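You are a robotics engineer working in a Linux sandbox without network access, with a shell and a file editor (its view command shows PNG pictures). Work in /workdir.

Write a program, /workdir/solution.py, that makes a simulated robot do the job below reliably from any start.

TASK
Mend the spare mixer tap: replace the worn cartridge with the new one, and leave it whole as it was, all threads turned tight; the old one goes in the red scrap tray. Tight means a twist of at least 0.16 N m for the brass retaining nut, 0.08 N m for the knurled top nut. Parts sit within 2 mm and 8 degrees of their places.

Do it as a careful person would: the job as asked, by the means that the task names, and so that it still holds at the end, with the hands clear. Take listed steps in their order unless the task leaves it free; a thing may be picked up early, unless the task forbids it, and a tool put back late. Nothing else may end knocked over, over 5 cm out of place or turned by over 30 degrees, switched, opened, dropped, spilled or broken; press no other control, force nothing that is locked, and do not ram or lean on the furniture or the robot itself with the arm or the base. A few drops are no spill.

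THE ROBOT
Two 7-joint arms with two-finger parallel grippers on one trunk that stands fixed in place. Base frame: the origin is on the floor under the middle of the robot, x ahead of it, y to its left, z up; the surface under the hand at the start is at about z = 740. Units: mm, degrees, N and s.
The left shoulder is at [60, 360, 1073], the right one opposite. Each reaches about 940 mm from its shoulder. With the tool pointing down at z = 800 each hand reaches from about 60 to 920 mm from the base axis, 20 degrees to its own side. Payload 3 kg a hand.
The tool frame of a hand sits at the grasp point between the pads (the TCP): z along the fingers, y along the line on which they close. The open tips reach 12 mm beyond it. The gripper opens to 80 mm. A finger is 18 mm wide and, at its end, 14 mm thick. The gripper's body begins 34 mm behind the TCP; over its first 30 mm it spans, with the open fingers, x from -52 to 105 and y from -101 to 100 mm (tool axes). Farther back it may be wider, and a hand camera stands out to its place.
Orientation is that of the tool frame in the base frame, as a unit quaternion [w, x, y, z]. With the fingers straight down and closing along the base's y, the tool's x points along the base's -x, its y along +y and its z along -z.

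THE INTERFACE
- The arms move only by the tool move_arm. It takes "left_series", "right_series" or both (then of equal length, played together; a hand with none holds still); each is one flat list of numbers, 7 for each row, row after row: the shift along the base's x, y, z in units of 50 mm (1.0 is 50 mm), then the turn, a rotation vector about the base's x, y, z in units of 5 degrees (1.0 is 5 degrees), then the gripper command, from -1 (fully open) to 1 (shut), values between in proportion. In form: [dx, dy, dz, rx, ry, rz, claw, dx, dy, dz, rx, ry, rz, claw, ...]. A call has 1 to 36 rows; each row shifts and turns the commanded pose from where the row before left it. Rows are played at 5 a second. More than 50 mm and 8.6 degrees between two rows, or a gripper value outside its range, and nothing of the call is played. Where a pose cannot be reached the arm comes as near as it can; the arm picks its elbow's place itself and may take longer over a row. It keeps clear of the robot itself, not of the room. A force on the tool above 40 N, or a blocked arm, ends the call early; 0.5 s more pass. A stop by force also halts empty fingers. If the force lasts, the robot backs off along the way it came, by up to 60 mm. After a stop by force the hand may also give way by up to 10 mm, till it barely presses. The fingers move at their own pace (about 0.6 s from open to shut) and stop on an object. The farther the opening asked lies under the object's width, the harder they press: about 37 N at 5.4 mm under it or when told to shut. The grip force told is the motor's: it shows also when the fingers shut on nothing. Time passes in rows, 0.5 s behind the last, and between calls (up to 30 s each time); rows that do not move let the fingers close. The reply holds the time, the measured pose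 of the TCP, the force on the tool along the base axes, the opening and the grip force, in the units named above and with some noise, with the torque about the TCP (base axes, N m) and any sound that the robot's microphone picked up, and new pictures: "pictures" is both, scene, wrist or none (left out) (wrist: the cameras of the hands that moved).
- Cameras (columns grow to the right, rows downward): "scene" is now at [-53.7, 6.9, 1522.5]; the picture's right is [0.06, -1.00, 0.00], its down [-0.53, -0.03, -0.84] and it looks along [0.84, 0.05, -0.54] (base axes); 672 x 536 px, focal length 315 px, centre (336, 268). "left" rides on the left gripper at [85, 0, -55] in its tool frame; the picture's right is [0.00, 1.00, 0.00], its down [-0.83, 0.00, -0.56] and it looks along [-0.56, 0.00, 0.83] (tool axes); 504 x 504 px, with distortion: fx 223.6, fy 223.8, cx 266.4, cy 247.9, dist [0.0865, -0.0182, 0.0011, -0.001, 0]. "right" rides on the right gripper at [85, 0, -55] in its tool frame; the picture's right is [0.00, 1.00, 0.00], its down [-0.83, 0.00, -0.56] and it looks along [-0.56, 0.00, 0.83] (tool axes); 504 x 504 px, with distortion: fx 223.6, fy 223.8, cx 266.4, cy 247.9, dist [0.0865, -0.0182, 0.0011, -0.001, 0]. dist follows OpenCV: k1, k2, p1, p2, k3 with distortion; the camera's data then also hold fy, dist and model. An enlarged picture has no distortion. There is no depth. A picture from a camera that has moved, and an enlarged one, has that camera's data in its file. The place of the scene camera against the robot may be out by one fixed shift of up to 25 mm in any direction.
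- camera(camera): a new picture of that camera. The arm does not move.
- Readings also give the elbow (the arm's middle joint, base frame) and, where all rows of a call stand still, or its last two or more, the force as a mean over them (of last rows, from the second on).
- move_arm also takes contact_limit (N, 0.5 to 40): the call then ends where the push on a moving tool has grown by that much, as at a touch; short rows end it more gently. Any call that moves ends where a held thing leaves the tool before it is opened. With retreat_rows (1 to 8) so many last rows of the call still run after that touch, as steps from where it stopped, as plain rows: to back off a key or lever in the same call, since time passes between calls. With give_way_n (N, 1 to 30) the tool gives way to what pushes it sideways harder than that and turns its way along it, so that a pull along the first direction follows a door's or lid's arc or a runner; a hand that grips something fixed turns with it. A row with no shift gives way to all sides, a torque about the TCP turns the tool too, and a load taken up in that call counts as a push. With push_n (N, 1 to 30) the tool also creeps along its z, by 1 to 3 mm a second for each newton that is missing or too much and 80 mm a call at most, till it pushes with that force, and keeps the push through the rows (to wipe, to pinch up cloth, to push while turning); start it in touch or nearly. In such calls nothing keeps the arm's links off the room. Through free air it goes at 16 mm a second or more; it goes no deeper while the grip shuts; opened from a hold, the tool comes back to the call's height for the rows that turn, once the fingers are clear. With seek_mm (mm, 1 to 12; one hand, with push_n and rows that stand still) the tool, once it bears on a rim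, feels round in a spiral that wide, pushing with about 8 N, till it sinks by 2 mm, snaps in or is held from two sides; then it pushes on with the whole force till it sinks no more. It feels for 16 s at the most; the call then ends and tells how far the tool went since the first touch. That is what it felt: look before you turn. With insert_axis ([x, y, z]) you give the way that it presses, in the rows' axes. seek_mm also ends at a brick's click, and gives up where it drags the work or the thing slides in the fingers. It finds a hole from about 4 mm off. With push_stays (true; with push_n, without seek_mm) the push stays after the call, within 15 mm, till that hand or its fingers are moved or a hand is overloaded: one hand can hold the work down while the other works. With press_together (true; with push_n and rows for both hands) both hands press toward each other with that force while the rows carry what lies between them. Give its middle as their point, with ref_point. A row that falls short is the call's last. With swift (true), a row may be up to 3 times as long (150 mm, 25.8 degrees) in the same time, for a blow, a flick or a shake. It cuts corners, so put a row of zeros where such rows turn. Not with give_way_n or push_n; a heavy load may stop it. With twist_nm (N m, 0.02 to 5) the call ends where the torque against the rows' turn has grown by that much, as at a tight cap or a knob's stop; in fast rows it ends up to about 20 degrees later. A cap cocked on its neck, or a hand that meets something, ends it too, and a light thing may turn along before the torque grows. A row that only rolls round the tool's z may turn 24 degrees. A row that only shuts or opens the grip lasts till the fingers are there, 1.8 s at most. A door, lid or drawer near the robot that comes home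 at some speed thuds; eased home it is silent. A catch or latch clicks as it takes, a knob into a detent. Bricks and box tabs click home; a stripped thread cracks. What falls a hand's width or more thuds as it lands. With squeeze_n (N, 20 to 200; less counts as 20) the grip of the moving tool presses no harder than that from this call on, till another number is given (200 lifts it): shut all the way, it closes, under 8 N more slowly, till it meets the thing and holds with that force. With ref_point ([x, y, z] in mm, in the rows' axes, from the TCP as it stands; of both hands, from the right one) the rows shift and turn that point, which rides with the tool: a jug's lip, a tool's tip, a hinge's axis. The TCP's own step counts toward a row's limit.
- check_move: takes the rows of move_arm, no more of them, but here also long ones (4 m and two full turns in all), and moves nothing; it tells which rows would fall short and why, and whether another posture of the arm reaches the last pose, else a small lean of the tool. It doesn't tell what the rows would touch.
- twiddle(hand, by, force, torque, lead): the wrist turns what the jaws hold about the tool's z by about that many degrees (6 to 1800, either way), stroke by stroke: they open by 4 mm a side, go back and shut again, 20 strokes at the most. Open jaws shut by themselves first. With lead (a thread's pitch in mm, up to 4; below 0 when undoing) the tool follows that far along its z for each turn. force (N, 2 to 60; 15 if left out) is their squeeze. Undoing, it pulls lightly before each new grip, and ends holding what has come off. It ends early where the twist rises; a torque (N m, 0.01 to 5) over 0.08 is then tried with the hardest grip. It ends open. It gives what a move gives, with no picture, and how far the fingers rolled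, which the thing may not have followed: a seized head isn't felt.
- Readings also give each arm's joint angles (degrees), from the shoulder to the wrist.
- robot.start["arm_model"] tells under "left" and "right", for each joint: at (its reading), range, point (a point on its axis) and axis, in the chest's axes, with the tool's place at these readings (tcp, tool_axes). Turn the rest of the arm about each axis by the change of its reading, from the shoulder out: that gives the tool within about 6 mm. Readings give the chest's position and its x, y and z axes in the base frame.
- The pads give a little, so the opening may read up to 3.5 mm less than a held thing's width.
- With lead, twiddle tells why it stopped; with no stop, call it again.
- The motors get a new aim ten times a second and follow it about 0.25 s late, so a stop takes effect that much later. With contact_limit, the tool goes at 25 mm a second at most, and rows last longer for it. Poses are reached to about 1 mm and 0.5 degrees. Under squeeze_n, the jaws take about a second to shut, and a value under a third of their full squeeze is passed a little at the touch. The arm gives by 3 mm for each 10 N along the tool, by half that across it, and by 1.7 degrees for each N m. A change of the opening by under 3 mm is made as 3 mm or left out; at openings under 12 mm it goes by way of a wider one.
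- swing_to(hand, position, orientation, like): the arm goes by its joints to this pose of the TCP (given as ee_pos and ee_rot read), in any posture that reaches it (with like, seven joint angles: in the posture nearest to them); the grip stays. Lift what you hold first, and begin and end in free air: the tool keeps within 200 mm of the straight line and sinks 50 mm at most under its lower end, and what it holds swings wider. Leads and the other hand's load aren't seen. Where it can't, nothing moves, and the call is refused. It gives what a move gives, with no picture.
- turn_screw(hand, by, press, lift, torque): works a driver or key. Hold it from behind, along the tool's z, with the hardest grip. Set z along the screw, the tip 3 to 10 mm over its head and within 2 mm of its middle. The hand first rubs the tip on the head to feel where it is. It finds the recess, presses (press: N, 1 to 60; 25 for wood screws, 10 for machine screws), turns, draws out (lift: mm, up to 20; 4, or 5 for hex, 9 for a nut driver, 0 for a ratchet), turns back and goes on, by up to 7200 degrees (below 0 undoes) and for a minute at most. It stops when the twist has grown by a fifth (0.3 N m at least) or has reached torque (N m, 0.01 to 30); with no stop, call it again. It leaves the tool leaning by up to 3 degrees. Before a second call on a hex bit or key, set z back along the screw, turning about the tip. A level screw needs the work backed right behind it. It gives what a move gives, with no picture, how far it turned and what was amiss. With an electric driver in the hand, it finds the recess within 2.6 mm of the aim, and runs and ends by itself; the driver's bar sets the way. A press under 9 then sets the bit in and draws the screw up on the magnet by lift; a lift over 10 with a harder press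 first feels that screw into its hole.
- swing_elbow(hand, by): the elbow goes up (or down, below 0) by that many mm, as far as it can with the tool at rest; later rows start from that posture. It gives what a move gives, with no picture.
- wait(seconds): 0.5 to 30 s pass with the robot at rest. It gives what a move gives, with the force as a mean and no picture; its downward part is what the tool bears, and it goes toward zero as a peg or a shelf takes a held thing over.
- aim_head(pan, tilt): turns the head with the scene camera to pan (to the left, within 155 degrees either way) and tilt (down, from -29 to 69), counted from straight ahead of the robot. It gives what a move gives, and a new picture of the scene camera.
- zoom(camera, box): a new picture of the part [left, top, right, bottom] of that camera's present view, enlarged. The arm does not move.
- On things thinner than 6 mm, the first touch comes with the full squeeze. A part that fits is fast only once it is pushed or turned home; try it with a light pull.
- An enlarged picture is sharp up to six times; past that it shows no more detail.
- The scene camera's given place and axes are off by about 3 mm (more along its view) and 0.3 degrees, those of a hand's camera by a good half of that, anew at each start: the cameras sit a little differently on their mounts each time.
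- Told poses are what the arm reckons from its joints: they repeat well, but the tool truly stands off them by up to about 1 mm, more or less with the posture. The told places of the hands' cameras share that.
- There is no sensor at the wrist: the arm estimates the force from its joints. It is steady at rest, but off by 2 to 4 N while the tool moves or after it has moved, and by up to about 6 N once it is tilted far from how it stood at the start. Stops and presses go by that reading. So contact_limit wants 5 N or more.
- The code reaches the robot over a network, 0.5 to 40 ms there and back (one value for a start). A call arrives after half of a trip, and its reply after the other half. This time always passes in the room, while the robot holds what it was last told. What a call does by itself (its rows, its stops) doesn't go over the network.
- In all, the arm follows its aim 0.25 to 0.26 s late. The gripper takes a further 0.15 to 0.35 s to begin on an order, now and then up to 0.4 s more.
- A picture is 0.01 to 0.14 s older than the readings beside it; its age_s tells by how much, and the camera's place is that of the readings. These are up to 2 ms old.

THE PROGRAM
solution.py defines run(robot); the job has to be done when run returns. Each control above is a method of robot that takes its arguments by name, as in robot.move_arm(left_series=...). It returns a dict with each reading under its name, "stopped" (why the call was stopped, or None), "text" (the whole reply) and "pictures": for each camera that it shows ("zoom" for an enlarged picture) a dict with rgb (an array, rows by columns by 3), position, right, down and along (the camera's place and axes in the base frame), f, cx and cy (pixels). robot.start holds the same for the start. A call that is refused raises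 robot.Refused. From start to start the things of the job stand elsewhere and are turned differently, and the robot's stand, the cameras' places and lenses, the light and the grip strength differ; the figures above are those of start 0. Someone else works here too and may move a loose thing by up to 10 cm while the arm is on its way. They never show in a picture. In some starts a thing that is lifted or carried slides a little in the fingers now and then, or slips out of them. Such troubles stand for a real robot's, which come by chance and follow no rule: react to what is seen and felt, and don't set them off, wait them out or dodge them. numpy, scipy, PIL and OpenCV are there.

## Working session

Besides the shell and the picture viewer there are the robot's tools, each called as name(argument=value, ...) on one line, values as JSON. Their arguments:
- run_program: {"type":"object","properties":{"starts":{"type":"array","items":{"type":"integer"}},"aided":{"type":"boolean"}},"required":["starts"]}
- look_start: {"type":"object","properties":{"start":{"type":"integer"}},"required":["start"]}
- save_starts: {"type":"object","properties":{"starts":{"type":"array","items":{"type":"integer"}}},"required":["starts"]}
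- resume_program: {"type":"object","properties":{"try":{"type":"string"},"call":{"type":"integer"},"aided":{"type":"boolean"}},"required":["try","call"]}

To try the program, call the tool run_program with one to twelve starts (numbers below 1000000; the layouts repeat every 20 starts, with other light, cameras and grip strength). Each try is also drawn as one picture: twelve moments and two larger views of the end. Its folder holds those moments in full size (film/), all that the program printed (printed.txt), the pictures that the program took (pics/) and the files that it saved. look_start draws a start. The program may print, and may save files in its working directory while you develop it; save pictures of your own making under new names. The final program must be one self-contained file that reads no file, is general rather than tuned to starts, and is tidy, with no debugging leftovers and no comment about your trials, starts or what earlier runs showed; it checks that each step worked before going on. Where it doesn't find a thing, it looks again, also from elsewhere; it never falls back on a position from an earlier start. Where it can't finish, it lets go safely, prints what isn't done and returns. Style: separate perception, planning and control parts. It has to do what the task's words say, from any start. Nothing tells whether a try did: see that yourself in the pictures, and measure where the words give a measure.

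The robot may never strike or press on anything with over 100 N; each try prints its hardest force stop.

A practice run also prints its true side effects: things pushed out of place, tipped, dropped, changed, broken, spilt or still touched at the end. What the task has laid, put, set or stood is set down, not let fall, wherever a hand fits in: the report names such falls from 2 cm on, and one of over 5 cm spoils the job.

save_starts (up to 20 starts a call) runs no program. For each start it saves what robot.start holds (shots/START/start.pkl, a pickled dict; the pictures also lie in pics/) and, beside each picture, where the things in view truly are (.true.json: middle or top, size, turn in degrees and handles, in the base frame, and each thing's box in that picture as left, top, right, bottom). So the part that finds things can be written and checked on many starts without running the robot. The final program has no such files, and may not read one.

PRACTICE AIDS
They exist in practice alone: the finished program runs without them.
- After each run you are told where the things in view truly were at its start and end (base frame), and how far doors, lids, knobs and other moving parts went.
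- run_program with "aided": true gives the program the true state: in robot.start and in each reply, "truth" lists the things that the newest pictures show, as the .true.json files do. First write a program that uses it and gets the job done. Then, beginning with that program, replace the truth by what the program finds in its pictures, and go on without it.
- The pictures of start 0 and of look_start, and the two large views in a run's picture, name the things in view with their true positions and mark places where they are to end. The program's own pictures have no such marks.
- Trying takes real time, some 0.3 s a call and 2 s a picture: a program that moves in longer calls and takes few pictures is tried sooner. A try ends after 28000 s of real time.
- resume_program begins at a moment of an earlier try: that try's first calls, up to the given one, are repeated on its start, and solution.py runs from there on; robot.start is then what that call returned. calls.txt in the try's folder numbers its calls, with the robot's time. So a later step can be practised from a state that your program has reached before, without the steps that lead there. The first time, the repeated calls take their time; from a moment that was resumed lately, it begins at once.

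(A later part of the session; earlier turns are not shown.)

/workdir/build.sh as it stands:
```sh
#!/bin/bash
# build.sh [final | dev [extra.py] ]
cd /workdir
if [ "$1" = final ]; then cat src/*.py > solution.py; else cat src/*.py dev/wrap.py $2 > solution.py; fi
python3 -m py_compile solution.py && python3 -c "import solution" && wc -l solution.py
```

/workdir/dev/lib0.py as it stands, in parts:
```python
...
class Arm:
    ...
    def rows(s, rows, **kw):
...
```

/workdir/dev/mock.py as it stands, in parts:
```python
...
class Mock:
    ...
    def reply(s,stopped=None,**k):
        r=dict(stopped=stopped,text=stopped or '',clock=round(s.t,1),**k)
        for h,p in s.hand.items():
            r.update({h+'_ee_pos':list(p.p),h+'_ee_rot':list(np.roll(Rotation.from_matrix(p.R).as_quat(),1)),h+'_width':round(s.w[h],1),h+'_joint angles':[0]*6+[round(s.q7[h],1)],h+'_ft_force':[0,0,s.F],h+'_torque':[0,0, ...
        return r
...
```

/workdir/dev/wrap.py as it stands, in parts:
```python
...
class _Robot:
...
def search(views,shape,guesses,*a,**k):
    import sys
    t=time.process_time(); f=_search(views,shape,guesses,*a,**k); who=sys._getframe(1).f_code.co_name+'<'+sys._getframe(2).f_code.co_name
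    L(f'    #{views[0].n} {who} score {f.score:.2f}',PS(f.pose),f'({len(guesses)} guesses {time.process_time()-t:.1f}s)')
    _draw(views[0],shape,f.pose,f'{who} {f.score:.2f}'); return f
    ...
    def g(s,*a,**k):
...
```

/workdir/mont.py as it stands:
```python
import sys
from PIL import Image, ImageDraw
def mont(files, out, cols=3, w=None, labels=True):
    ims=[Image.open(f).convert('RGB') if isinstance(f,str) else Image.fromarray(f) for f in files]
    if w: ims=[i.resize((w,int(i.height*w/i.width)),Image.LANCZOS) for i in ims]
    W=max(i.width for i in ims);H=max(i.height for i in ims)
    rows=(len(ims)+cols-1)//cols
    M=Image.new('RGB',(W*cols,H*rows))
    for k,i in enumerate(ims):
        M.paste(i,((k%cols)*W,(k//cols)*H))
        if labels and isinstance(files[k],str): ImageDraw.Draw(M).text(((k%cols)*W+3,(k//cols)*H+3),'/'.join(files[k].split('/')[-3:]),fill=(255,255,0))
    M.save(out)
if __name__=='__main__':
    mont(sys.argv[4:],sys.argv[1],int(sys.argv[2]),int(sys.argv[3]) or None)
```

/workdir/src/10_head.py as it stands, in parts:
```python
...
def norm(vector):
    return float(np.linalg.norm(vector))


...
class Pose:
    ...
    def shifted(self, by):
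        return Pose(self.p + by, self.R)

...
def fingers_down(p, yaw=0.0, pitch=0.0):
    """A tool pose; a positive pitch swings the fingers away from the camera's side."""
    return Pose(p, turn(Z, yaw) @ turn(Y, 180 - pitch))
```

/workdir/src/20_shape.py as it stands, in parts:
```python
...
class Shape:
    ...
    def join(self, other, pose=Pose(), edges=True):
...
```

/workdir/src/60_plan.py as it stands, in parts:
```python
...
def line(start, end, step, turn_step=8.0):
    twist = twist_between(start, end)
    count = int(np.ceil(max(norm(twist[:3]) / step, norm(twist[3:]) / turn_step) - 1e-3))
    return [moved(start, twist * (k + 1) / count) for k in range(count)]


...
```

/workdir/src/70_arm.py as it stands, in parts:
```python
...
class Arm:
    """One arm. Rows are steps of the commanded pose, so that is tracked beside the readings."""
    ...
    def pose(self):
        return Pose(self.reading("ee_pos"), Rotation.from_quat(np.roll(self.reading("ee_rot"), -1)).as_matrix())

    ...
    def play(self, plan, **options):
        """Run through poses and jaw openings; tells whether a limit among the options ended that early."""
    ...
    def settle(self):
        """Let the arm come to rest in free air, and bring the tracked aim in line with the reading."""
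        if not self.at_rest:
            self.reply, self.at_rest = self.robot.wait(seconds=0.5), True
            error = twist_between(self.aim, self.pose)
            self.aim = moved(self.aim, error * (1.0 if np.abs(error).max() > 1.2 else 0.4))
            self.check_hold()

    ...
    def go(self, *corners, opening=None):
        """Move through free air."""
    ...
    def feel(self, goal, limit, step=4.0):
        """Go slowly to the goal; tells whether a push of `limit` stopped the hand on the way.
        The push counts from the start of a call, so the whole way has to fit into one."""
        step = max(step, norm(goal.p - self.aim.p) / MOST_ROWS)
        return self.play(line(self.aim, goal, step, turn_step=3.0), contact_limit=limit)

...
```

```bash
cd /workdir && sed -n '108,118p;336,420p' runs/056_start54/log.txt | grep -v ' wait ' | cut -c1-200; ls runs/056_start54/*.jpg | wc -l
```

```text
  93 move r n7 {'contact_limit': 10} t 153.3 [732.  -13.3 885.9] yaw -6.7 tilt 0.2 q7 38.5 F [-0.7, 0.5, 1.7] Tz -0.05 w 66.4 g 0.0 
  94 move r n1 {'squeeze_n': 200} t 155.4 [731.1 -12.9 886.1] yaw -6.3 tilt 0.2 q7 38.3 F [0.4, 3.6, 0.4] Tz -0.03 w 47.9 g 29.8 
  95 move r n23 {'contact_limit': 21} t 160.5 [731.8 -13.9 949.2] yaw -6.3 tilt 0.2 q7 37.7 F [-1.0, 0.3, -0.1] Tz -0.09 w 47.9 g 28.2 ['heard: pop']
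> set_down right 
  97 move r n17  t 167.2 [ 507.1 -214.9  786.1] yaw -6.3 tilt 0.2 q7 32.0 F [-0.1, 0.3, 1.9] Tz -0.13 w 47.9 g 28.3 
    #99 held_pose<check_load score 0.90 [ 507.43 -214.81  773.  ] yaw -6.7 tilt 0.9 (1 guesses 0.1s)
   = held dome cover [-0.26  0.05 13.5 ] [ 0.12 -0.97 -0.35]
  101 move r n6 {'contact_limit': 10} t 170.0 [ 506.5 -214.6  761.1] yaw -6.4 tilt 0.7 q7 32.7 F [-1.2, -0.8, 1.7] Tz -0.01 w 47.9 g 29.0 
  102 move r n13 {'contact_limit': 7} t 171.8 [ 507.2 -214.9  757.8] yaw -6.4 tilt 0.7 q7 32.7 F [-1.6, -1.3, 3.6] Tz 0.13 w 47.9 g 28.9 ['stopped in row 6 (right hand): the force on the tool changed 
  103 move r n4  t 173.3 [ 506.4 -213.7  786.6] yaw -6.0 tilt 1.1 q7 30.6 F [-0.1, -0.2, 0.9] Tz 0.0 w 64.1 g 0.1 
> pick_up dome cover 
   = grip right [ 507.25 -214.88  757.8 ] yaw -6.8 tilt 0.0 spin, lean [0. 0.] open 68.0
  294 move r n10  t 472.0 [ 507.3 -214.6  794.9] yaw -7.3 tilt 0.2 q7 41.4 F [-1.0, -0.6, 1.6] Tz 0.04 w 65.5 g 0.1 
    #296 fit_part<measure_loose score 0.26 [ 512.68 -204.88  740.37] yaw -7.3 tilt 0.0 (1 guesses 0.1s)
    #296 fit_part<measure_loose score 0.26 [ 512.68 -204.88  740.37] yaw -7.3 tilt 0.0 (1 guesses 0.0s)
    #296 fit_part<measure_loose score 0.19 [ 500.51 -205.12  756.61] yaw 173.2 tilt 0.0 (1 guesses 0.0s)
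    #296 fit_part<measure_loose score 0.17 [ 509.81 -205.94  758.13] yaw 152.0 tilt 0.0 (21 guesses 0.3s)
! measure right dome cover  the dome cover is not where it was
> free_hands 
  297 move r n2  t 474.8 [ 507.3 -214.9  794.6] yaw -7.3 tilt 0.1 q7 41.4 F [-1.5, -0.2, 1.5] Tz 0.07 w 79.5 g 0.1 
  298 move l n2  t 476.1 [ 418.9  419.7 1089.7] yaw -0.2 tilt 0.4 q7 -0.9 F [-0.4, -0.4, -0.8] Tz -0.03 w 72.8 g 0.1 
> hunt dome cover
  299 move r n9  t 479.0 [ 589.7 -199.5 1125.5] yaw -6.3 tilt 10.0 q7 23.0 F [-1.6, -0.8, 0.7] Tz -0.07 w 65.5 g 0.1 
  302 move r n3  t 481.1 [ 454.2 -154.6 1124.6] yaw -6.6 tilt 24.8 q7 24.0 F [-0.5, -0.1, 1.0] Tz -0.16 w 65.5 g 0.1 
  305 move r n6  t 484.1 [ 420.1 -419.9 1089.9] yaw 0.0 tilt 0.3 q7 -15.9 F [-2.3, 0.9, 1.3] Tz -0.04 w 65.5 g 0.0 
  306 move l n8  t 486.4 [ 633.6  197.  1125.2] yaw -6.4 tilt 9.9 q7 7.7 F [-1.5, 1.3, -0.1] Tz 0.09 w 65.8 g 0.0 
  309 move l n3  t 488.7 [ 490.4  183.9 1125.1] yaw -6.5 tilt 24.8 q7 12.5 F [-1.2, -0.5, -0.3] Tz 0.05 w 65.8 g 0.0 
  312 move l n6  t 491.5 [ 419.7  420.2 1089.6] yaw -0.0 tilt 0.2 q7 -0.5 F [0.6, -1.4, 0.0] Tz -0.05 w 65.8 g 0.0 
  313 move r n7  t 493.4 [ 488.1 -134.3  958.6] yaw -6.5 tilt 0.4 q7 33.3 F [-1.3, -0.8, 1.6] Tz -0.15 w 65.5 g 0.1 
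  316 move r n3  t 496.4 [ 514.9 -258.3  958.6] yaw -6.7 tilt 0.2 q7 16.3 F [-1.4, -0.4, 0.8] Tz -0.13 w 65.5 g 0.0 
    #315 attempt<<genexpr> score 0.77 [ 501.67 -202.22  744.41] yaw -6.0 tilt 0.2 (1 guesses 0.1s)
    #315 attempt<<genexpr> score 0.19 [ 496.52 -200.52  773.18] yaw 154.6 tilt 88.9 (30 guesses 1.0s)
    #315 attempt<<genexpr> score 0.33 [ 499.32 -201.52  762.29] yaw 3.0 tilt 2.9 (1 guesses 0.2s)
   = examined [ 501.46 -197.25  759.63] 0.81 [ 501.7  -202.23  744.33] yaw -8.7 tilt 0.0 0
> install dome cover
> pick_up dome cover 
   = grip right [ 501.7  -202.23  757.83] yaw -8.7 tilt 0.0 spin, lean [-0.  0.] open 68.0
  320 move r n4  t 501.0 [ 501.5 -203.   793.3] yaw -8.4 tilt 0.0 q7 48.8 F [-1.0, -0.2, 2.3] Tz -0.14 w 65.5 g 0.0 
    #322 fit_part<measure_loose score 0.07 [ 503.68 -199.26  745.66] yaw -8.7 tilt 0.0 (1 guesses 0.1s)
    #322 fit_part<measure_loose score 0.07 [ 503.68 -199.26  745.66] yaw -8.7 tilt 0.0 (1 guesses 0.0s)
    #322 fit_part<measure_loose score 0.08 [ 512.55 -205.94  757.58] yaw 171.3 tilt 0.0 (1 guesses 0.0s)
    #322 fit_part<measure_loose score 0.08 [ 511.63 -201.89  759.46] yaw -171.0 tilt 0.0 (21 guesses 0.3s)
   = grip right [ 501.7  -202.23  757.83] yaw -8.7 tilt 0.0 spin, lean [-0.  0.] open 68.0
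  324 move r n2  t 503.6 [ 501.9 -202.6  782.5] yaw -8.8 tilt 0.0 q7 50.5 F [-1.8, -0.7, 2.1] Tz -0.07 w 68.6 g 0.1 
  326 move r n7 {'contact_limit': 10} t 505.8 [ 501.6 -203.4  775.2] yaw -8.8 tilt 0.1 q7 51.4 F [-1.9, 0.3, 2.7] Tz -0.05 w 68.6 g 0.1 ['stopped in row 4 (right hand): the force on the tool changed b
! pick_up dome cover  the fingers met something on the way to the dome cover
> free_hands 
  327 move r n3  t 507.3 [ 501.8 -201.1  782.2] yaw -7.9 tilt 0.1 q7 50.0 F [-1.4, -0.6, 0.7] Tz -0.06 w 79.5 g 0.1 
  328 move l n1  t 508.4 [ 419.3  419.5 1090.3] yaw 0.0 tilt 0.2 q7 -0.3 F [-1.2, 1.0, 0.2] Tz -0.02 w 79.8 g 0.1 
> install dome cover
> pick_up dome cover 
   = grip right [ 501.7  -202.23  757.83] yaw 11.3 tilt 0.0 spin, lean [20.  0.] open 68.0
  330 move r n4  t 510.4 [ 501.8 -201.5  794.5] yaw 11.6 tilt 0.3 q7 31.7 F [-0.9, -0.1, 1.5] Tz 0.03 w 65.5 g 0.0 
    #332 fit_part<measure_loose score 0.13 [ 516.   -208.86  744.18] yaw -8.8 tilt 0.0 (1 guesses 0.1s)
    #332 fit_part<measure_loose score 0.13 [ 516.   -208.86  744.18] yaw -8.8 tilt 0.0 (1 guesses 0.0s)
    #332 fit_part<measure_loose score 0.06 [ 515.01 -208.71  757.14] yaw 171.2 tilt 0.0 (1 guesses 0.0s)
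    #332 fit_part<measure_loose score 0.05 [ 493.51 -206.96  756.46] yaw -176.6 tilt 0.0 (21 guesses 0.3s)
! measure right dome cover  the dome cover is not where it was
> free_hands 
  333 move r n3  t 513.3 [ 501.9 -201.6  794.4] yaw 11.2 tilt 0.3 q7 31.8 F [-0.9, -0.1, 1.5] Tz 0.04 w 79.5 g 0.0 
  334 move l n2  t 514.2 [ 419.3  419.5 1090.3] yaw 0.0 tilt 0.2 q7 -0.3 F [-1.2, 1.2, 0.3] Tz -0.03 w 79.8 g 0.1 
> hunt dome cover
  335 move r n10  t 517.9 [ 589.6 -198.4 1125.2] yaw -6.0 tilt 10.2 q7 23.7 F [-1.8, -0.7, 1.7] Tz -0.28 w 65.5 g 0.0 
  338 move r n3  t 520.1 [ 454.5 -153.9 1124.3] yaw -6.4 tilt 24.8 q7 21.8 F [-1.0, -0.2, 1.2] Tz -0.1 w 65.5 g 0.0 
  341 move r n6  t 522.8 [ 419.9 -419.5 1090.1] yaw 0.1 tilt 0.2 q7 -20.3 F [-1.0, 0.5, 0.8] Tz -0.15 w 65.5 g 0.1 
  342 move l n8  t 526.1 [ 633.   198.2 1125.6] yaw -6.2 tilt 9.9 q7 7.9 F [-1.1, 0.4, -1.7] Tz 0.02 w 65.8 g 0.0 
  345 move l n3  t 529.0 [ 491.4  183.7 1124.1] yaw -6.1 tilt 25.2 q7 12.9 F [-2.2, -0.8, -0.8] Tz -0.03 w 65.8 g 0.0 
  348 move l n6  t 532.5 [ 420.3  419.1 1090.2] yaw -0.5 tilt 0.1 q7 -0.2 F [-1.9, 1.5, -0.7] Tz -0.07 w 65.8 g 0.0 
  349 move r n6  t 534.3 [ 493.2 -187.7  959.3] yaw -6.5 tilt 0.2 q7 22.7 F [0.0, -0.5, 1.7] Tz -0.14 w 65.5 g 0.1 
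  352 move r n3  t 536.4 [ 520.  -313.3  959.2] yaw -6.5 tilt 0.3 q7 7.3 F [-1.2, 0.4, 1.3] Tz -0.07 w 65.5 g 0.1 
    #351 attempt<<genexpr> score 0.68 [ 510.21 -257.84  744.11] yaw -6.9 tilt 1.7 (1 guesses 0.2s)
    #351 attempt<<genexpr> score 0.21 [ 517.44 -262.54  769.94] yaw -178.5 tilt 88.7 (30 guesses 1.1s)
    #351 attempt<<genexpr> score 0.31 [ 509.42 -257.44  759.87] yaw 5.9 tilt 3.6 (1 guesses 0.2s)
   = examined [ 506.64 -251.02  759.63] 0.66 [ 510.13 -257.64  744.16] yaw -9.7 tilt 0.0 0
> install dome cover
> pick_up dome cover 
   = grip right [ 510.13 -257.64  757.66] yaw -24.7 tilt 0.0 spin, lean [-15.   0.] open 68.0
  356 move r n4  t 540.5 [ 509.9 -257.6  793.5] yaw -24.8 tilt 0.4 q7 61.0 F [-1.7, 0.2, 1.3] Tz -0.08 w 65.5 g 0.0 
109
```

```bash
cd /workdir && python3 mont.py tmp/m.png 3 420 $(ls runs/056_start54/o296_* | head -1) $(ls runs/056_start54/o315_* | head -1) $(ls runs/056_start54/o322_* | head -1) $(ls runs/056_start54/o332_* | head -1) $(ls runs/056_start54/o351_* | head -1) $(ls runs/056_start54/o099_* | head -1); python3 - <<'EOF'
import pickle
for run in('056_start54','056_start34'):
    T=pickle.load(open(f'/workdir/runs/{run}/tape.pkl','rb')); last=None
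    for i,(n,k,r) in enumerate(T[1:],1):
        tr=r.get('truth')
        if tr:
            it=tr if isinstance(tr,list) else tr.get('things',[])
            for t in it:
                if 'dome' in t['name'] and (t['centre'],t['yaw'])!=last: last=(t['centre'],t['yaw']); print(run,i,r.get('clock'),t['centre'],t['yaw'],t.get('tilt'))
EOF
```

```text
056_start54 1 1.4 [731.0, -13.0, 882.0] -96.0 0
056_start54 95 160.5 [731.0, -14.0, 945.0] -96.0 0
056_start54 97 167.2 [507.0, -215.0, 782.0] -96.0 0
056_start54 101 170.0 [506.0, -215.0, 757.0] -96.0 0
056_start54 102 171.8 [507.0, -215.0, 754.0] -96.0 0
056_start54 103 173.3 [502.0, -203.0, 766.0] -107.0 35
056_start54 104 176.2 [502.0, -202.0, 754.0] -101.0 0
056_start54 320 501.0 [510.0, -257.0, 754.0] -103.0 0
056_start54 364 550.9 [510.0, -257.0, 776.0] -103.0 0
056_start54 365 554.8 [731.0, -14.0, 946.0] -85.0 0
056_start54 366 555.8 [730.0, -13.0, 945.0] -85.0 0
056_start54 371 561.9 [730.0, -13.0, 893.0] -85.0 1
056_start54 372 562.5 [730.0, -14.0, 891.0] -85.0 1
056_start54 373 563.3 [730.0, -13.0, 888.0] -85.0 1
056_start54 374 564.0 [730.0, -13.0, 885.0] -85.0 1
056_start54 375 564.7 [730.0, -13.0, 883.0] -85.0 0
056_start54 381 568.9 [731.0, -13.0, 882.0] -85.0 0
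056_start34 1 0.9 [731.0, -13.0, 874.0] -96.0 0
056_start34 95 158.2 [731.0, -13.0, 936.0] -96.0 0
056_start34 96 None [731.0, -13.0, 937.0] -96.0 0
056_start34 97 164.8 [508.0, -214.0, 774.0] -96.0 0
056_start34 101 167.6 [508.0, -215.0, 748.0] -96.0 0
056_start34 102 169.7 [508.0, -214.0, 746.0] -96.0 0
056_start34 103 171.4 [505.0, -229.0, 747.0] -95.0 1
056_start34 104 174.6 [505.0, -229.0, 746.0] -95.0 0
056_start34 305 480.7 [504.0, -228.0, 768.0] -95.0 0
056_start34 306 484.6 [730.0, -13.0, 937.0] -94.0 0
056_start34 307 485.6 [730.0, -13.0, 936.0] -94.0 0
056_start34 310 486.5 [730.0, -14.0, 936.0] -94.0 0
056_start34 311 487.5 [731.0, -13.0, 937.0] -94.0 0
056_start34 312 491.7 [730.0, -13.0, 884.0] -94.0 0
056_start34 313 492.4 [730.0, -13.0, 882.0] -94.0 0
056_start34 314 493.1 [731.0, -13.0, 880.0] -94.0 0
056_start34 315 493.8 [731.0, -13.0, 877.0] -94.0 0
056_start34 316 494.5 [731.0, -13.0, 876.0] -94.0 0
056_start34 317 495.2 [731.0, -13.0, 875.0] -94.0 0
056_start34 320 497.4 [730.0, -13.0, 874.0] -94.0 0
```

View /workdir/tmp/m.png

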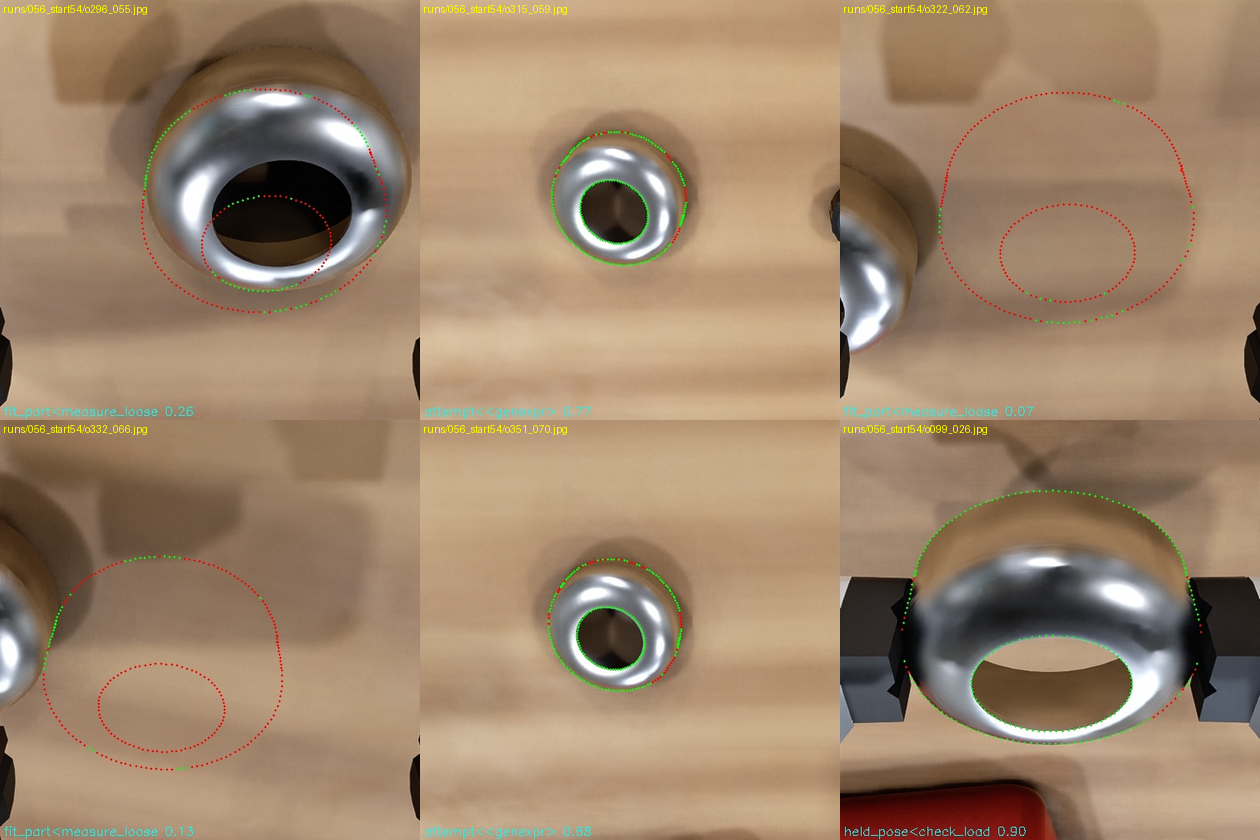

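```bash
cd /workdir && python3 - <<'EOF'
import pickle,glob,numpy as np
for run in sorted(glob.glob('/workdir/runs/056_*'))+sorted(glob.glob('/workdir/runs/050_*'))[:6]:
    T=pickle.load(open(f'{run}/tape.pkl','rb')); prev=None; out=[]
    for i,(n,k,r) in enumerate(T[1:],1):
        if n=='move_arm' and prev:
            key=[x for x in k if 'series' in x][0]; h=key.split('_')[0]; rows=np.reshape(k[key],(-1,7))
            if prev[h+'_grip_force']>15 and rows[0,6]<.9 and T[i-1][0]=='move_arm':
                out.append(f"{i}{h[0]}:{r['clock']-prev['clock']-.5-.2*(len(rows)-1):.1f}"+('' if rows[-1,6]<.9 else 'r'))
        if 'clock' in r and 'left_width' in r: prev=r
    print(run[-12:],' '.join(o for o in out if o[-1]!='r'))
T=pickle.load(open(f'/workdir/runs/056_start54/tape.pkl','rb'))
for i in(102,103): print(np.round(np.reshape(T[i][1]['right_series'],(-1,7)),3)[:5]); print(T[i][2]['text'][-700:])
EOF
```

```text
/056_start14 69r:0.3 86r:0.6 103r:0.4 139r:0.6 161r:0.6 185l:0.4 228r:1.6 268r:0.6 300r:1.1 329r:0.6 374r:0.6
/056_start34 69r:0.6 86r:0.6 103r:0.6 139r:0.4 160r:0.6 184l:0.4 225r:0.4 265r:0.6 322r:0.4 351r:0.6 397r:0.6
/056_start54 69r:0.4 86r:0.6 103r:0.4 139r:0.7 160r:0.6 184l:0.6 227r:0.6 288r:0.6 383r:0.6 412r:0.4 458r:0.6
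s/050_start0 54l:0.6 71l:0.9 88l:0.6 114l:0.6 137l:0.7 184l:1.0 212l:0.7 225l:0.6 281l:0.6 313l:0.7 342l:0.6 390l:1.5
/050_start22 54l:0.6 71l:0.6 88l:0.4 114l:0.6 135l:0.4 183l:1.2 223l:0.6 253l:0.7 281l:0.6 329l:0.8
/050_start47 54l:0.4 71l:0.4 88l:0.6 114l:0.6 136l:0.4 185l:0.5 225l:0.5 254l:0.7 285l:0.6 333l:0.4
/050_start62 54l:0.4 71l:0.6 88l:0.4 114l:0.6 136l:0.6 187l:0.6 227l:0.8 258l:0.6 288l:1.1 338l:0.4
s/050_start8 54l:0.4 71l:0.5 88l:0.4 114l:0.7 135l:0.6 183l:0.4 223l:0.6 255l:0.6 309l:0.4 354l:0.9
/050_start81 54l:0.6 71l:0.7 88l:0.6 114l:0.7 135l:0.6 182l:0.6 247l:0.4 280l:1.1 309l:0.6 352l:0.6
[[ 0.     0.    -0.019  0.     0.     0.     1.   ]
 [ 0.     0.    -0.019 -0.     0.     0.     1.   ]
 [ 0.     0.    -0.019  0.     0.     0.     1.   ]
 [ 0.     0.    -0.019  0.     0.     0.     1.   ]
 [ 0.     0.    -0.019 -0.     0.     0.     1.   ]]
1, -3.6, 65.5, -6.1]
left_elbow: [-47.0, 361.9, 1381.1]
right_ee_pos: [507.2, -214.9, 757.8]
right_ee_rot: [-0.006, 0.056, 0.998, 0.0]
right_ft_force: [-1.6, -1.3, 3.6]
right_torque: [0.11, -0.23, 0.13]
right_width: 47.9
right_grip_force: 28.9
right_joint angles: [8.9, 26.6, 6.9, 139.8, -11.5, 14.7, 32.7]
right_elbow: [271.1, -316.9, 1319.0]
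right joints allow a turn about the tool's z of: [140.0, -280.0]
chest position: [-0.2, -0.1, 1073.0]
chest axes: [[1.0, 0.0, 0.0], [0.0, 1.0, 0.0], [0.0, 0.0, 1.0]]
head pan, tilt: [-6.5, 45.8]
stopped in row 6 (right hand): the force on the tool changed by as much as was asked; the commanded pose now lies on the row's line, as far along as the tool got
[[ 0.     0.     0.     0.     0.     0.    -0.597]
 [-0.005  0.009  0.284  0.     0.     0.    -0.597]
 [-0.005  0.009  0.284  0.     0.     0.    -0.597]
 [ 0.     0.     0.     0.002 -0.     0.14  -0.597]]
0, 0.002]
left_ft_force: [0.1, 0.4, 0.1]
left_torque: [-0.05, 0.0, 0.05]
left_width: 66.1
left_grip_force: 0.0
left_joint angles: [-3.0, -33.7, -5.6, 148.1, -3.6, 65.5, -6.1]
left_elbow: [-47.0, 361.9, 1381.1]
right_ee_pos: [506.4, -213.7, 786.6]
right_ee_rot: [-0.01, 0.052, 0.999, 0.0]
right_ft_force: [-0.1, -0.2, 0.9]
right_torque: [0.21, -0.1, 0.0]
right_width: 64.1
right_grip_force: 0.1
right_joint angles: [7.1, 21.8, 9.2, 141.0, -9.5, 18.7, 30.6]
right_elbow: [249.9, -322.9, 1336.0]
right joints allow a turn about the tool's z of: [140.0, -280.0]
chest position: [-0.3, 0.0, 1073.0]
chest axes: [[1.0, 0.0, 0.0001], [0.0, 1.0, -0.0001], [-0.0001, 0.0001, 1.0]]
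head pan, tilt: [-6.5, 45.8]
```

```bash
cd /workdir && python3 - <<'EOF'
import glob,re,numpy as np
rows=[]
for f in sorted(glob.glob('/workdir/runs/0[45]*/log.txt')):
    if '052_' in f: continue
    L=[l for l in open(f) if l.startswith(('> pick_up','   = grip','!','> hunt'))]
    seen=set()
    for i,l in enumerate(L[:-2]):
        if l.startswith('> hunt'): seen.add(l[7:].strip())
        if l.startswith('> pick_up') and 'new' not in l and l[10:].strip() not in seen and '= grip' in L[i+1]:
            P=lambda s:np.array(re.search(r'\[(.*?)\]',s).group(1).split(),float)
            a=P(L[i+1]); sh=np.array([60,360 if 'left' in L[i+1] else -360])
            d=np.linalg.norm((P(L[i+2])-a)[:2]) if '= grip' in L[i+2] else 99
            rows.append((np.linalg.norm(a[:2]-sh),d,l[10:].strip(),f.split('/')[-2]))
rows.sort()
for lo in range(400,800,40):
    r=[x for x in rows if lo<=x[0]<lo+40]
    if r: print(lo,len(r),'median %.1f'%np.median([x[1] for x in r]),[(round(x[1],1),x[2][:5],x[3]) for x in r if x[1]>2.5])
EOF
```

```text
400 7 median 0.3 [(np.float64(5.7), 'dome ', '050_start47')]
440 21 median 0.7 [(np.float64(7.1), 'dome ', '050_start81'), (np.float64(7.6), 'dome ', '049_start29'), (np.float64(7.0), 'dome ', '051_start89'), (99, 'dome ', '056_start54'), (99, 'dome ', '056_start34')]
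480 20 median 0.4 [(99, 'dome ', '049_start6'), (np.float64(6.1), 'dome ', '050_start86'), (99, 'brass', '050_start81')]
520 9 median 0.7 [(np.float64(3.3), 'dome ', '050_start22')]
560 44 median 0.4 [(np.float64(9.4), 'top n', '050_start22'), (np.float64(3.9), 'dome ', '050_start85'), (np.float64(5.3), 'dome ', '049_start0'), (np.float64(3.0), 'top n', '049_start20'), (np.float64(6.7), 'top n', '050_start84'), (np.float64(14.0), 'dome ', '049_start24'), (np.float64(7.4), 'dome ', '051_start4')]
600 16 median 0.3 []
640 15 median 0.3 [(np.float64(6.3), 'dome ', '049_start20')]
720 1 median 1.3 []
```

```bash
cd /workdir && cat > dev/rel.py <<'EOF'

def _run(robot):
    st=dict(robot.start)
    T=pickle.load(open('/workdir/runs/056_start54/tape.pkl','rb')); st['arm_model']=T[0]['arm_model']; robot.start=st
    arm=Arm(robot,'right'); arm.opening=0.0
    def dome():
        t=[t for t in arm.reply['truth'] if 'dome' in t['name']][0]; return np.array(t['centre']),t['tilt']
    home=arm.aim
    def show(tag): print(tag,*dome(),'w',arm.width,'tcp',np.round(arm.pose.p-home.p,1),end=' | ')
    for v in 'ABCDABCDABCDABCD':
        if v in 'CD': arm.play([arm.aim.shifted(0.8*Z)]); 
        show(v)
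        if v in 'AC': arm.play([64.0]); show('open')
        arm.play([64.0,*line(arm.aim,home.shifted(28*Z),25)]); show('up'); arm.settle(); show('end'); print()
        p=dome()[0]; g=fingers_down([p[0],p[1],home.p[2]],home.yaw)
        arm.go(g.shifted(28*Z),opening=68.); arm.settle(); arm.feel(g,10); arm.play([0.0],squeeze_n=200)
        arm.go(g.shifted(28*Z),home.shifted(28*Z)); arm.settle()
        arm.feel(home.shifted(3*Z),10,5); arm.feel(home.shifted(-9*Z),7,1)
EOF
./build.sh dev dev/rel.py
```

```text
1992 solution.py
```

resume_program(try="056_start54", call=102, aided=true)

```text
start 54: the program ran to its end; ended at 402 s after 176 calls; force stops 0; side effects: bt dome is still touched; picture: runs/057_start54/film.png
truly, at the start (base frame, mm): spare mixer tap middle [720.0, -12.0, 809.0], turned -96.0 degrees; new cartridge middle [765.0, 277.0, 791.0], turned -106.0 degrees; tap lever middle [699.0, -9.0, 902.0], turned -96.0 degrees; dome cover middle [731.0, -13.0, 882.0], turned -96.0 degrees; knurled top nut middle [731.0, -13.0, 912.0], turned -96.0 degrees; red scrap tray top [700.0, -306.0, 749.0], turned -86.0 degrees; scrap tray middle [700.0, -306.0, 757.0], turned -86.0 degrees; spares tray middle [765.0, 277.0, 754.0], turned -106.0 degrees
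truly, at the end (base frame, mm): spare mixer tap middle [720.0, -12.0, 809.0], turned -96.0 degrees; new cartridge middle [765.0, 277.0, 791.0], turned -106.0 degrees; tap lever middle [512.0, 117.0, 756.0], turned -97.0 degrees; brass retaining nut middle [731.0, -13.0, 876.0], turned -96.0 degrees; dome cover middle [507.0, -215.0, 754.0], turned -99.0 degrees; knurled top nut middle [518.0, -110.0, 752.0], turned -94.0 degrees; worn cartridge middle [731.0, -13.0, 872.0], turned -96.0 degrees; red scrap tray top [700.0, -306.0, 749.0], turned -86.0 degrees; scrap tray middle [700.0, -306.0, 757.0], turned -86.0 degrees
2 27.2] | 
D [ 508. -215.  755.] 0 w 48.2 tcp [ 0.3 -0.2  1.2] | up [ 507. -216.  754.] 0 w 64.1 tcp [-0.8 -0.1 27.2] | end [ 507. -216.  754.] 0 w 64.1 tcp [-0.7  0.3 27.3] | 
A [ 507. -215.  754.] 1 w 47.9 tcp [ 0.3 -0.1  0.7] | open [ 507. -215.  754.] 0 w 64.1 tcp [ 0.3 -0.1  0.7] | up [ 507. -215.  754.] 0 w 64.1 tcp [-0.4 -0.5 27.1] | end [ 507. -215.  754.] 0 w 64.1 tcp [-0.3  0.6 27.4] | 
B [ 508. -215.  754.] 1 w 48.2 tcp [-0.3  0.4 -0.2] | up [ 509. -208.  773.] 1 w 64.1 tcp [-0.1 -0.3 27.4] | end [ 499. -202.  754.] 0 w 64.1 tcp [-0.1 -0.4 27.9] | 
C [ 507. -215.  755.] 0 w 47.9 tcp [ 0.4 -0.3  1.1] | open [ 507. -215.  754.] 0 w 63.8 tcp [ 0.4 -0.3  1.1] | up [ 507. -215.  754.] 0 w 63.8 tcp [-0.1  0.1 27.3] | end [ 507. -215.  754.] 0 w 63.8 tcp [ 0.1  0.1 27.5] | 
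D [ 508. -215.  755.] 0 w 47.9 tcp [ 0.3 -0.1  0.8] | up [ 507. -223.  782.] 0 w 64.1 tcp [-0.3  0.1 27.6] | end [ 507. -216.  754.] 0 w 64.1 tcp [-0.4  0.2 28. ] | 
A [ 507. -215.  754.] 0 w 47.9 tcp [ 0.   0.2 -0.2] | open [ 507. -222.  754.] 0 w 64.1 tcp [-0.1  0.3 -0.3] | up [ 501. -237.  755.] 3 w 64.1 tcp [-0.4 -0.1 27.9] | end [ 500. -238.  754.] 0 w 64.1 tcp [-0.2 -0.1 27.8] | 
B [ 508. -215.  754.] 0 w 47.9 tcp [ 0.  -0.4 -0.3] | up [ 505. -223.  760.] 15 w 64.1 tcp [-0.8  0.  27.2] | end [ 506. -219.  754.] 0 w 64.1 tcp [-0.2 -0.1 28. ] | 
C [ 507. -215.  755.] 0 w 47.9 tcp [-0.6  0.2  0.8] | open [ 507. -222.  755.] 0 w 64.1 tcp [-0.6  0.2  0.8] | up [ 507. -222.  754.] 0 w 64.1 tcp [ 0.2  0.  28.2] | end [ 507. -222.  754.] 0 w 64.1 tcp [ 0.4  0.4 28.5] | 
D [ 507. -214.  755.] 0 w 47.9 tcp [0.  1.  0.7] | up [ 498. -236.  754.] 0 w 64.1 tcp [-0.8 -0.5 27.5] | end [ 498. -236.  754.] 0 w 64.1 tcp [-0.7 -0.4 27.5] | 
A [ 508. -215.  754.] 0 w 47.9 tcp [0.4 0.2 0.7] | open [ 508. -215.  754.] 0 w 64.1 tcp [0.4 0.2 0.6] | up [ 508. -215.  754.] 0 w 64.1 tcp [-0.9 -0.6 27.7] | end [ 508. -215.  754.] 0 w 64.1 tcp [-0.7 -0.5 27.7] | 
B [ 508. -215.  754.] 0 w 47.9 tcp [0.4 0.  0.2] | up [ 508. -213.  754.] 0 w 64.1 tcp [-0.2 -0.8 27.6] | end [ 508. -213.  754.] 0 w 64.1 tcp [-0.1 -0.7 27.5] | 
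C [ 507. -214.  755.] 0 w 47.9 tcp [-0.4  0.3  1. ] | open [ 508. -207.  755.] 1 w 63.8 tcp [-0.5  0.3  0.9] | up [ 508. -207.  754.] 0 w 63.8 tcp [-1.  -0.5 27.2] | end [ 508. -207.  754.] 0 w 63.8 tcp [-0.8 -0.4 27.2] | 
D [ 507. -215.  755.] 0 w 47.9 tcp [-0.6 -0.1  1.4] | up [ 507. -214.  754.] 0 w 64.1 tcp [-0.7 -0.1 27.9] | end [ 507. -214.  754.] 0 w 64.1 tcp [-0.5 -0.1 27.9] |
```

```bash
cd /workdir && cut -c1-200 runs/057_start54/printed.txt | head -3; cat > dev/rel.py <<'EOF'

def _run(robot):
    st=dict(robot.start)
    T=pickle.load(open('/workdir/runs/056_start54/tape.pkl','rb')); st['arm_model']=T[0]['arm_model']; robot.start=st
    arm=Arm(robot,'right'); arm.opening=0.0
    def dome():
        t=[t for t in arm.reply['truth'] if 'dome' in t['name']][0]; return np.array(t['centre'])
    home=arm.aim; seq='EFGH'*7; res={}
    for i,v in enumerate(seq):
        a=dome(); w=arm.width
        if v=='E': arm.play([0.0,0.0],squeeze_n=20)
        if v=='F': arm.play([w+3.2])
        w2=arm.width
        arm.play([80.0 if v=='G' else 64.0]); b=dome()
        arm.play(line(arm.aim,home.shifted(28*Z),25)); c=dome(); arm.settle(); p=dome()
        res.setdefault(v,[]).append(f'{w}>{w2}:{norm(b-a):.0f},{norm(c-a):.0f}')
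        g=fingers_down([p[0],p[1],home.p[2]],home.yaw)
        arm.go(g.shifted(28*Z),opening=68.); arm.settle(); arm.feel(g,10); arm.play([0.0],squeeze_n=20 if seq[(i+1)%len(seq)]=='H' else 200)
        arm.go(g.shifted(28*Z),home.shifted(28*Z)); arm.settle()
        arm.feel(home.shifted(3*Z),10,5); arm.feel(home.shifted(-9*Z),7,1)
    for v in res: print(v,*res[v])
EOF
./build.sh dev dev/rel.py
```

```text
A [ 507. -215.  754.] 0 w 47.9 tcp [0. 0. 0.] | open [ 508. -207.  754.] 0 w 64.1 tcp [-0.1  0.   0. ] | up [ 508. -207.  754.] 0 w 64.1 tcp [-1.  -0.1 27.1] | end [ 508. -207.  754.] 0 w 64.1 tcp [ 0
B [ 508. -215.  754.] 0 w 47.9 tcp [ 0.5  0.  -0.1] | up [ 508. -208.  754.] 0 w 64.1 tcp [-0.2 -0.5 27.8] | end [ 508. -208.  754.] 0 w 64.1 tcp [-0.1 -0.5 27.8] | 
C [ 508. -215.  755.] 0 w 47.9 tcp [0.1 0.  0.9] | open [ 509. -207.  754.] 0 w 64.1 tcp [0.  0.  0.9] | up [ 508. -207.  754.] 0 w 64.1 tcp [-0.3  0.1 27.3] | end [ 508. -207.  754.] 0 w 64.1 tcp [-0
1995 solution.py
```

resume_program(try="056_start54", call=102, aided=true)

```text
start 54: the program ran to its end; ended at 589 s after 322 calls; force stops 0; side effects: bt dome is still touched; picture: runs/058_start54/film.png
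truly, at the start (base frame, mm): spare mixer tap middle [720.0, -12.0, 809.0], turned -96.0 degrees; new cartridge middle [765.0, 277.0, 791.0], turned -106.0 degrees; tap lever middle [699.0, -9.0, 902.0], turned -96.0 degrees; dome cover middle [731.0, -13.0, 882.0], turned -96.0 degrees; knurled top nut middle [731.0, -13.0, 912.0], turned -96.0 degrees; red scrap tray top [700.0, -306.0, 749.0], turned -86.0 degrees; scrap tray middle [700.0, -306.0, 757.0], turned -86.0 degrees; spares tray middle [765.0, 277.0, 754.0], turned -106.0 degrees
truly, at the end (base frame, mm): spare mixer tap middle [720.0, -12.0, 809.0], turned -96.0 degrees; new cartridge middle [765.0, 277.0, 791.0], turned -106.0 degrees; tap lever middle [512.0, 117.0, 756.0], turned -97.0 degrees; brass retaining nut middle [731.0, -13.0, 876.0], turned -96.0 degrees; dome cover middle [507.0, -215.0, 754.0], turned -105.0 degrees; knurled top nut middle [518.0, -110.0, 752.0], turned -94.0 degrees; worn cartridge middle [731.0, -13.0, 872.0], turned -96.0 degrees
E 47.9>48.2:8,8 48.2>48.2:1,1 47.9>48.2:8,7 47.9>48.2:7,13 47.9>48.2:7,7 47.9>47.9:8,6 47.9>47.9:8,9
F 48.2>51.0:1,1 48.2>51.0:1,1 48.2>51.0:1,1 48.2>51.0:1,1 47.9>51.0:1,1 47.9>50.7:1,1 47.9>51.0:1,1
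G 47.9>47.9:16,16 47.9>47.9:0,0 48.2>48.2:0,0 48.2>48.2:1,1 47.9>47.9:0,0 47.9>47.9:0,0 47.9>47.9:15,36
H 48.2>48.2:0,0 48.2>48.2:7,7 48.4>48.4:0,0 48.4>48.4:0,0 48.2>48.2:0,0 48.2>48.2:0,0 47.9>47.9:8,8
```

```bash
cd /workdir && cat > dev/rel.py <<'EOF'

def _run(robot):
    st=dict(robot.start)
    T=pickle.load(open('/workdir/runs/056_start54/tape.pkl','rb')); st['arm_model']=T[0]['arm_model']; robot.start=st
    arm=Arm(robot,'right'); arm.opening=0.0
    def where(n):
        t=[t for t in arm.reply['truth'] if n in t['name']][0]; return np.array(t['centre'])
    home=arm.aim; res={}
    for n,seq in(('dome','AB'*10),('knurled','AC'*10)):
        for i,v in enumerate(seq):
            if not arm.opening==0:
                p=where(n)
                if i==0: home=fingers_down([p[0],p[1],home.p[2]+2],home.yaw)
                g=fingers_down([p[0],p[1],home.p[2]],home.yaw)
                arm.go(g.shifted(28*Z),opening=68. if n=='dome' else 43.); arm.settle(); arm.feel(g,10); arm.play([0.0],squeeze_n=200)
                arm.go(g.shifted(28*Z),home.shifted(28*Z)); arm.settle()
                arm.feel(home.shifted(3*Z),10,5); arm.feel(home.shifted(-9*Z),7,1)
            a=where(n); w=arm.width
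            if v=='B': arm.play([w+3.2])
            arm.play([w+3.2]*(v=='A')+[w+16,*line(arm.aim,home.shifted(28*Z),25)]); c=where(n); arm.settle(); p=where(n)
            res.setdefault(n+v,[]).append(f'{norm(c-a):.0f},{norm(p-a):.0f}')
    for v in res: print(v,*res[v])
EOF
./build.sh dev dev/rel.py
```

```text
1996 solution.py
```

resume_program(try="056_start54", call=102, aided=true)

```text
start 54: the program ran to its end; ended at 719 s after 402 calls; force stops 0; side effects: none; picture: runs/059_start54/film.png
truly, at the start (base frame, mm): spare mixer tap middle [720.0, -12.0, 809.0], turned -96.0 degrees; new cartridge middle [765.0, 277.0, 791.0], turned -106.0 degrees; tap lever middle [699.0, -9.0, 902.0], turned -96.0 degrees; dome cover middle [731.0, -13.0, 882.0], turned -96.0 degrees; knurled top nut middle [731.0, -13.0, 912.0], turned -96.0 degrees; red scrap tray top [700.0, -306.0, 749.0], turned -86.0 degrees; scrap tray middle [700.0, -306.0, 757.0], turned -86.0 degrees; spares tray middle [765.0, 277.0, 754.0], turned -106.0 degrees
truly, at the end (base frame, mm): spare mixer tap middle [720.0, -12.0, 809.0], turned -96.0 degrees; new cartridge middle [765.0, 277.0, 791.0], turned -106.0 degrees; tap lever middle [512.0, 117.0, 756.0], turned -97.0 degrees; brass retaining nut middle [731.0, -13.0, 876.0], turned -96.0 degrees; dome cover middle [508.0, -214.0, 754.0], turned -90.0 degrees; knurled top nut middle [518.0, -110.0, 752.0], turned -92.0 degrees; worn cartridge middle [731.0, -13.0, 872.0], turned -96.0 degrees; scrap tray middle [700.0, -306.0, 757.0], turned -86.0 degrees; leaflet middle [953.0, -37.0, 877.0], turned -96.0 degrees
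domeA 23,23 0,0 16,16 6,6 1,1 0,0 18,18 0,0 29,5 13,16
domeB 1,1 1,1 7,7 1,1 0,0 0,0 1,1 1,1 0,0 0,0
knurledA 0,0 0,0 0,0 1,1 1,1 0,0 0,0 1,1 1,1 1,1
knurledC 2,2 0,0 1,1 0,0 0,0 0,0 2,2 0,0 0,0 0,0
```

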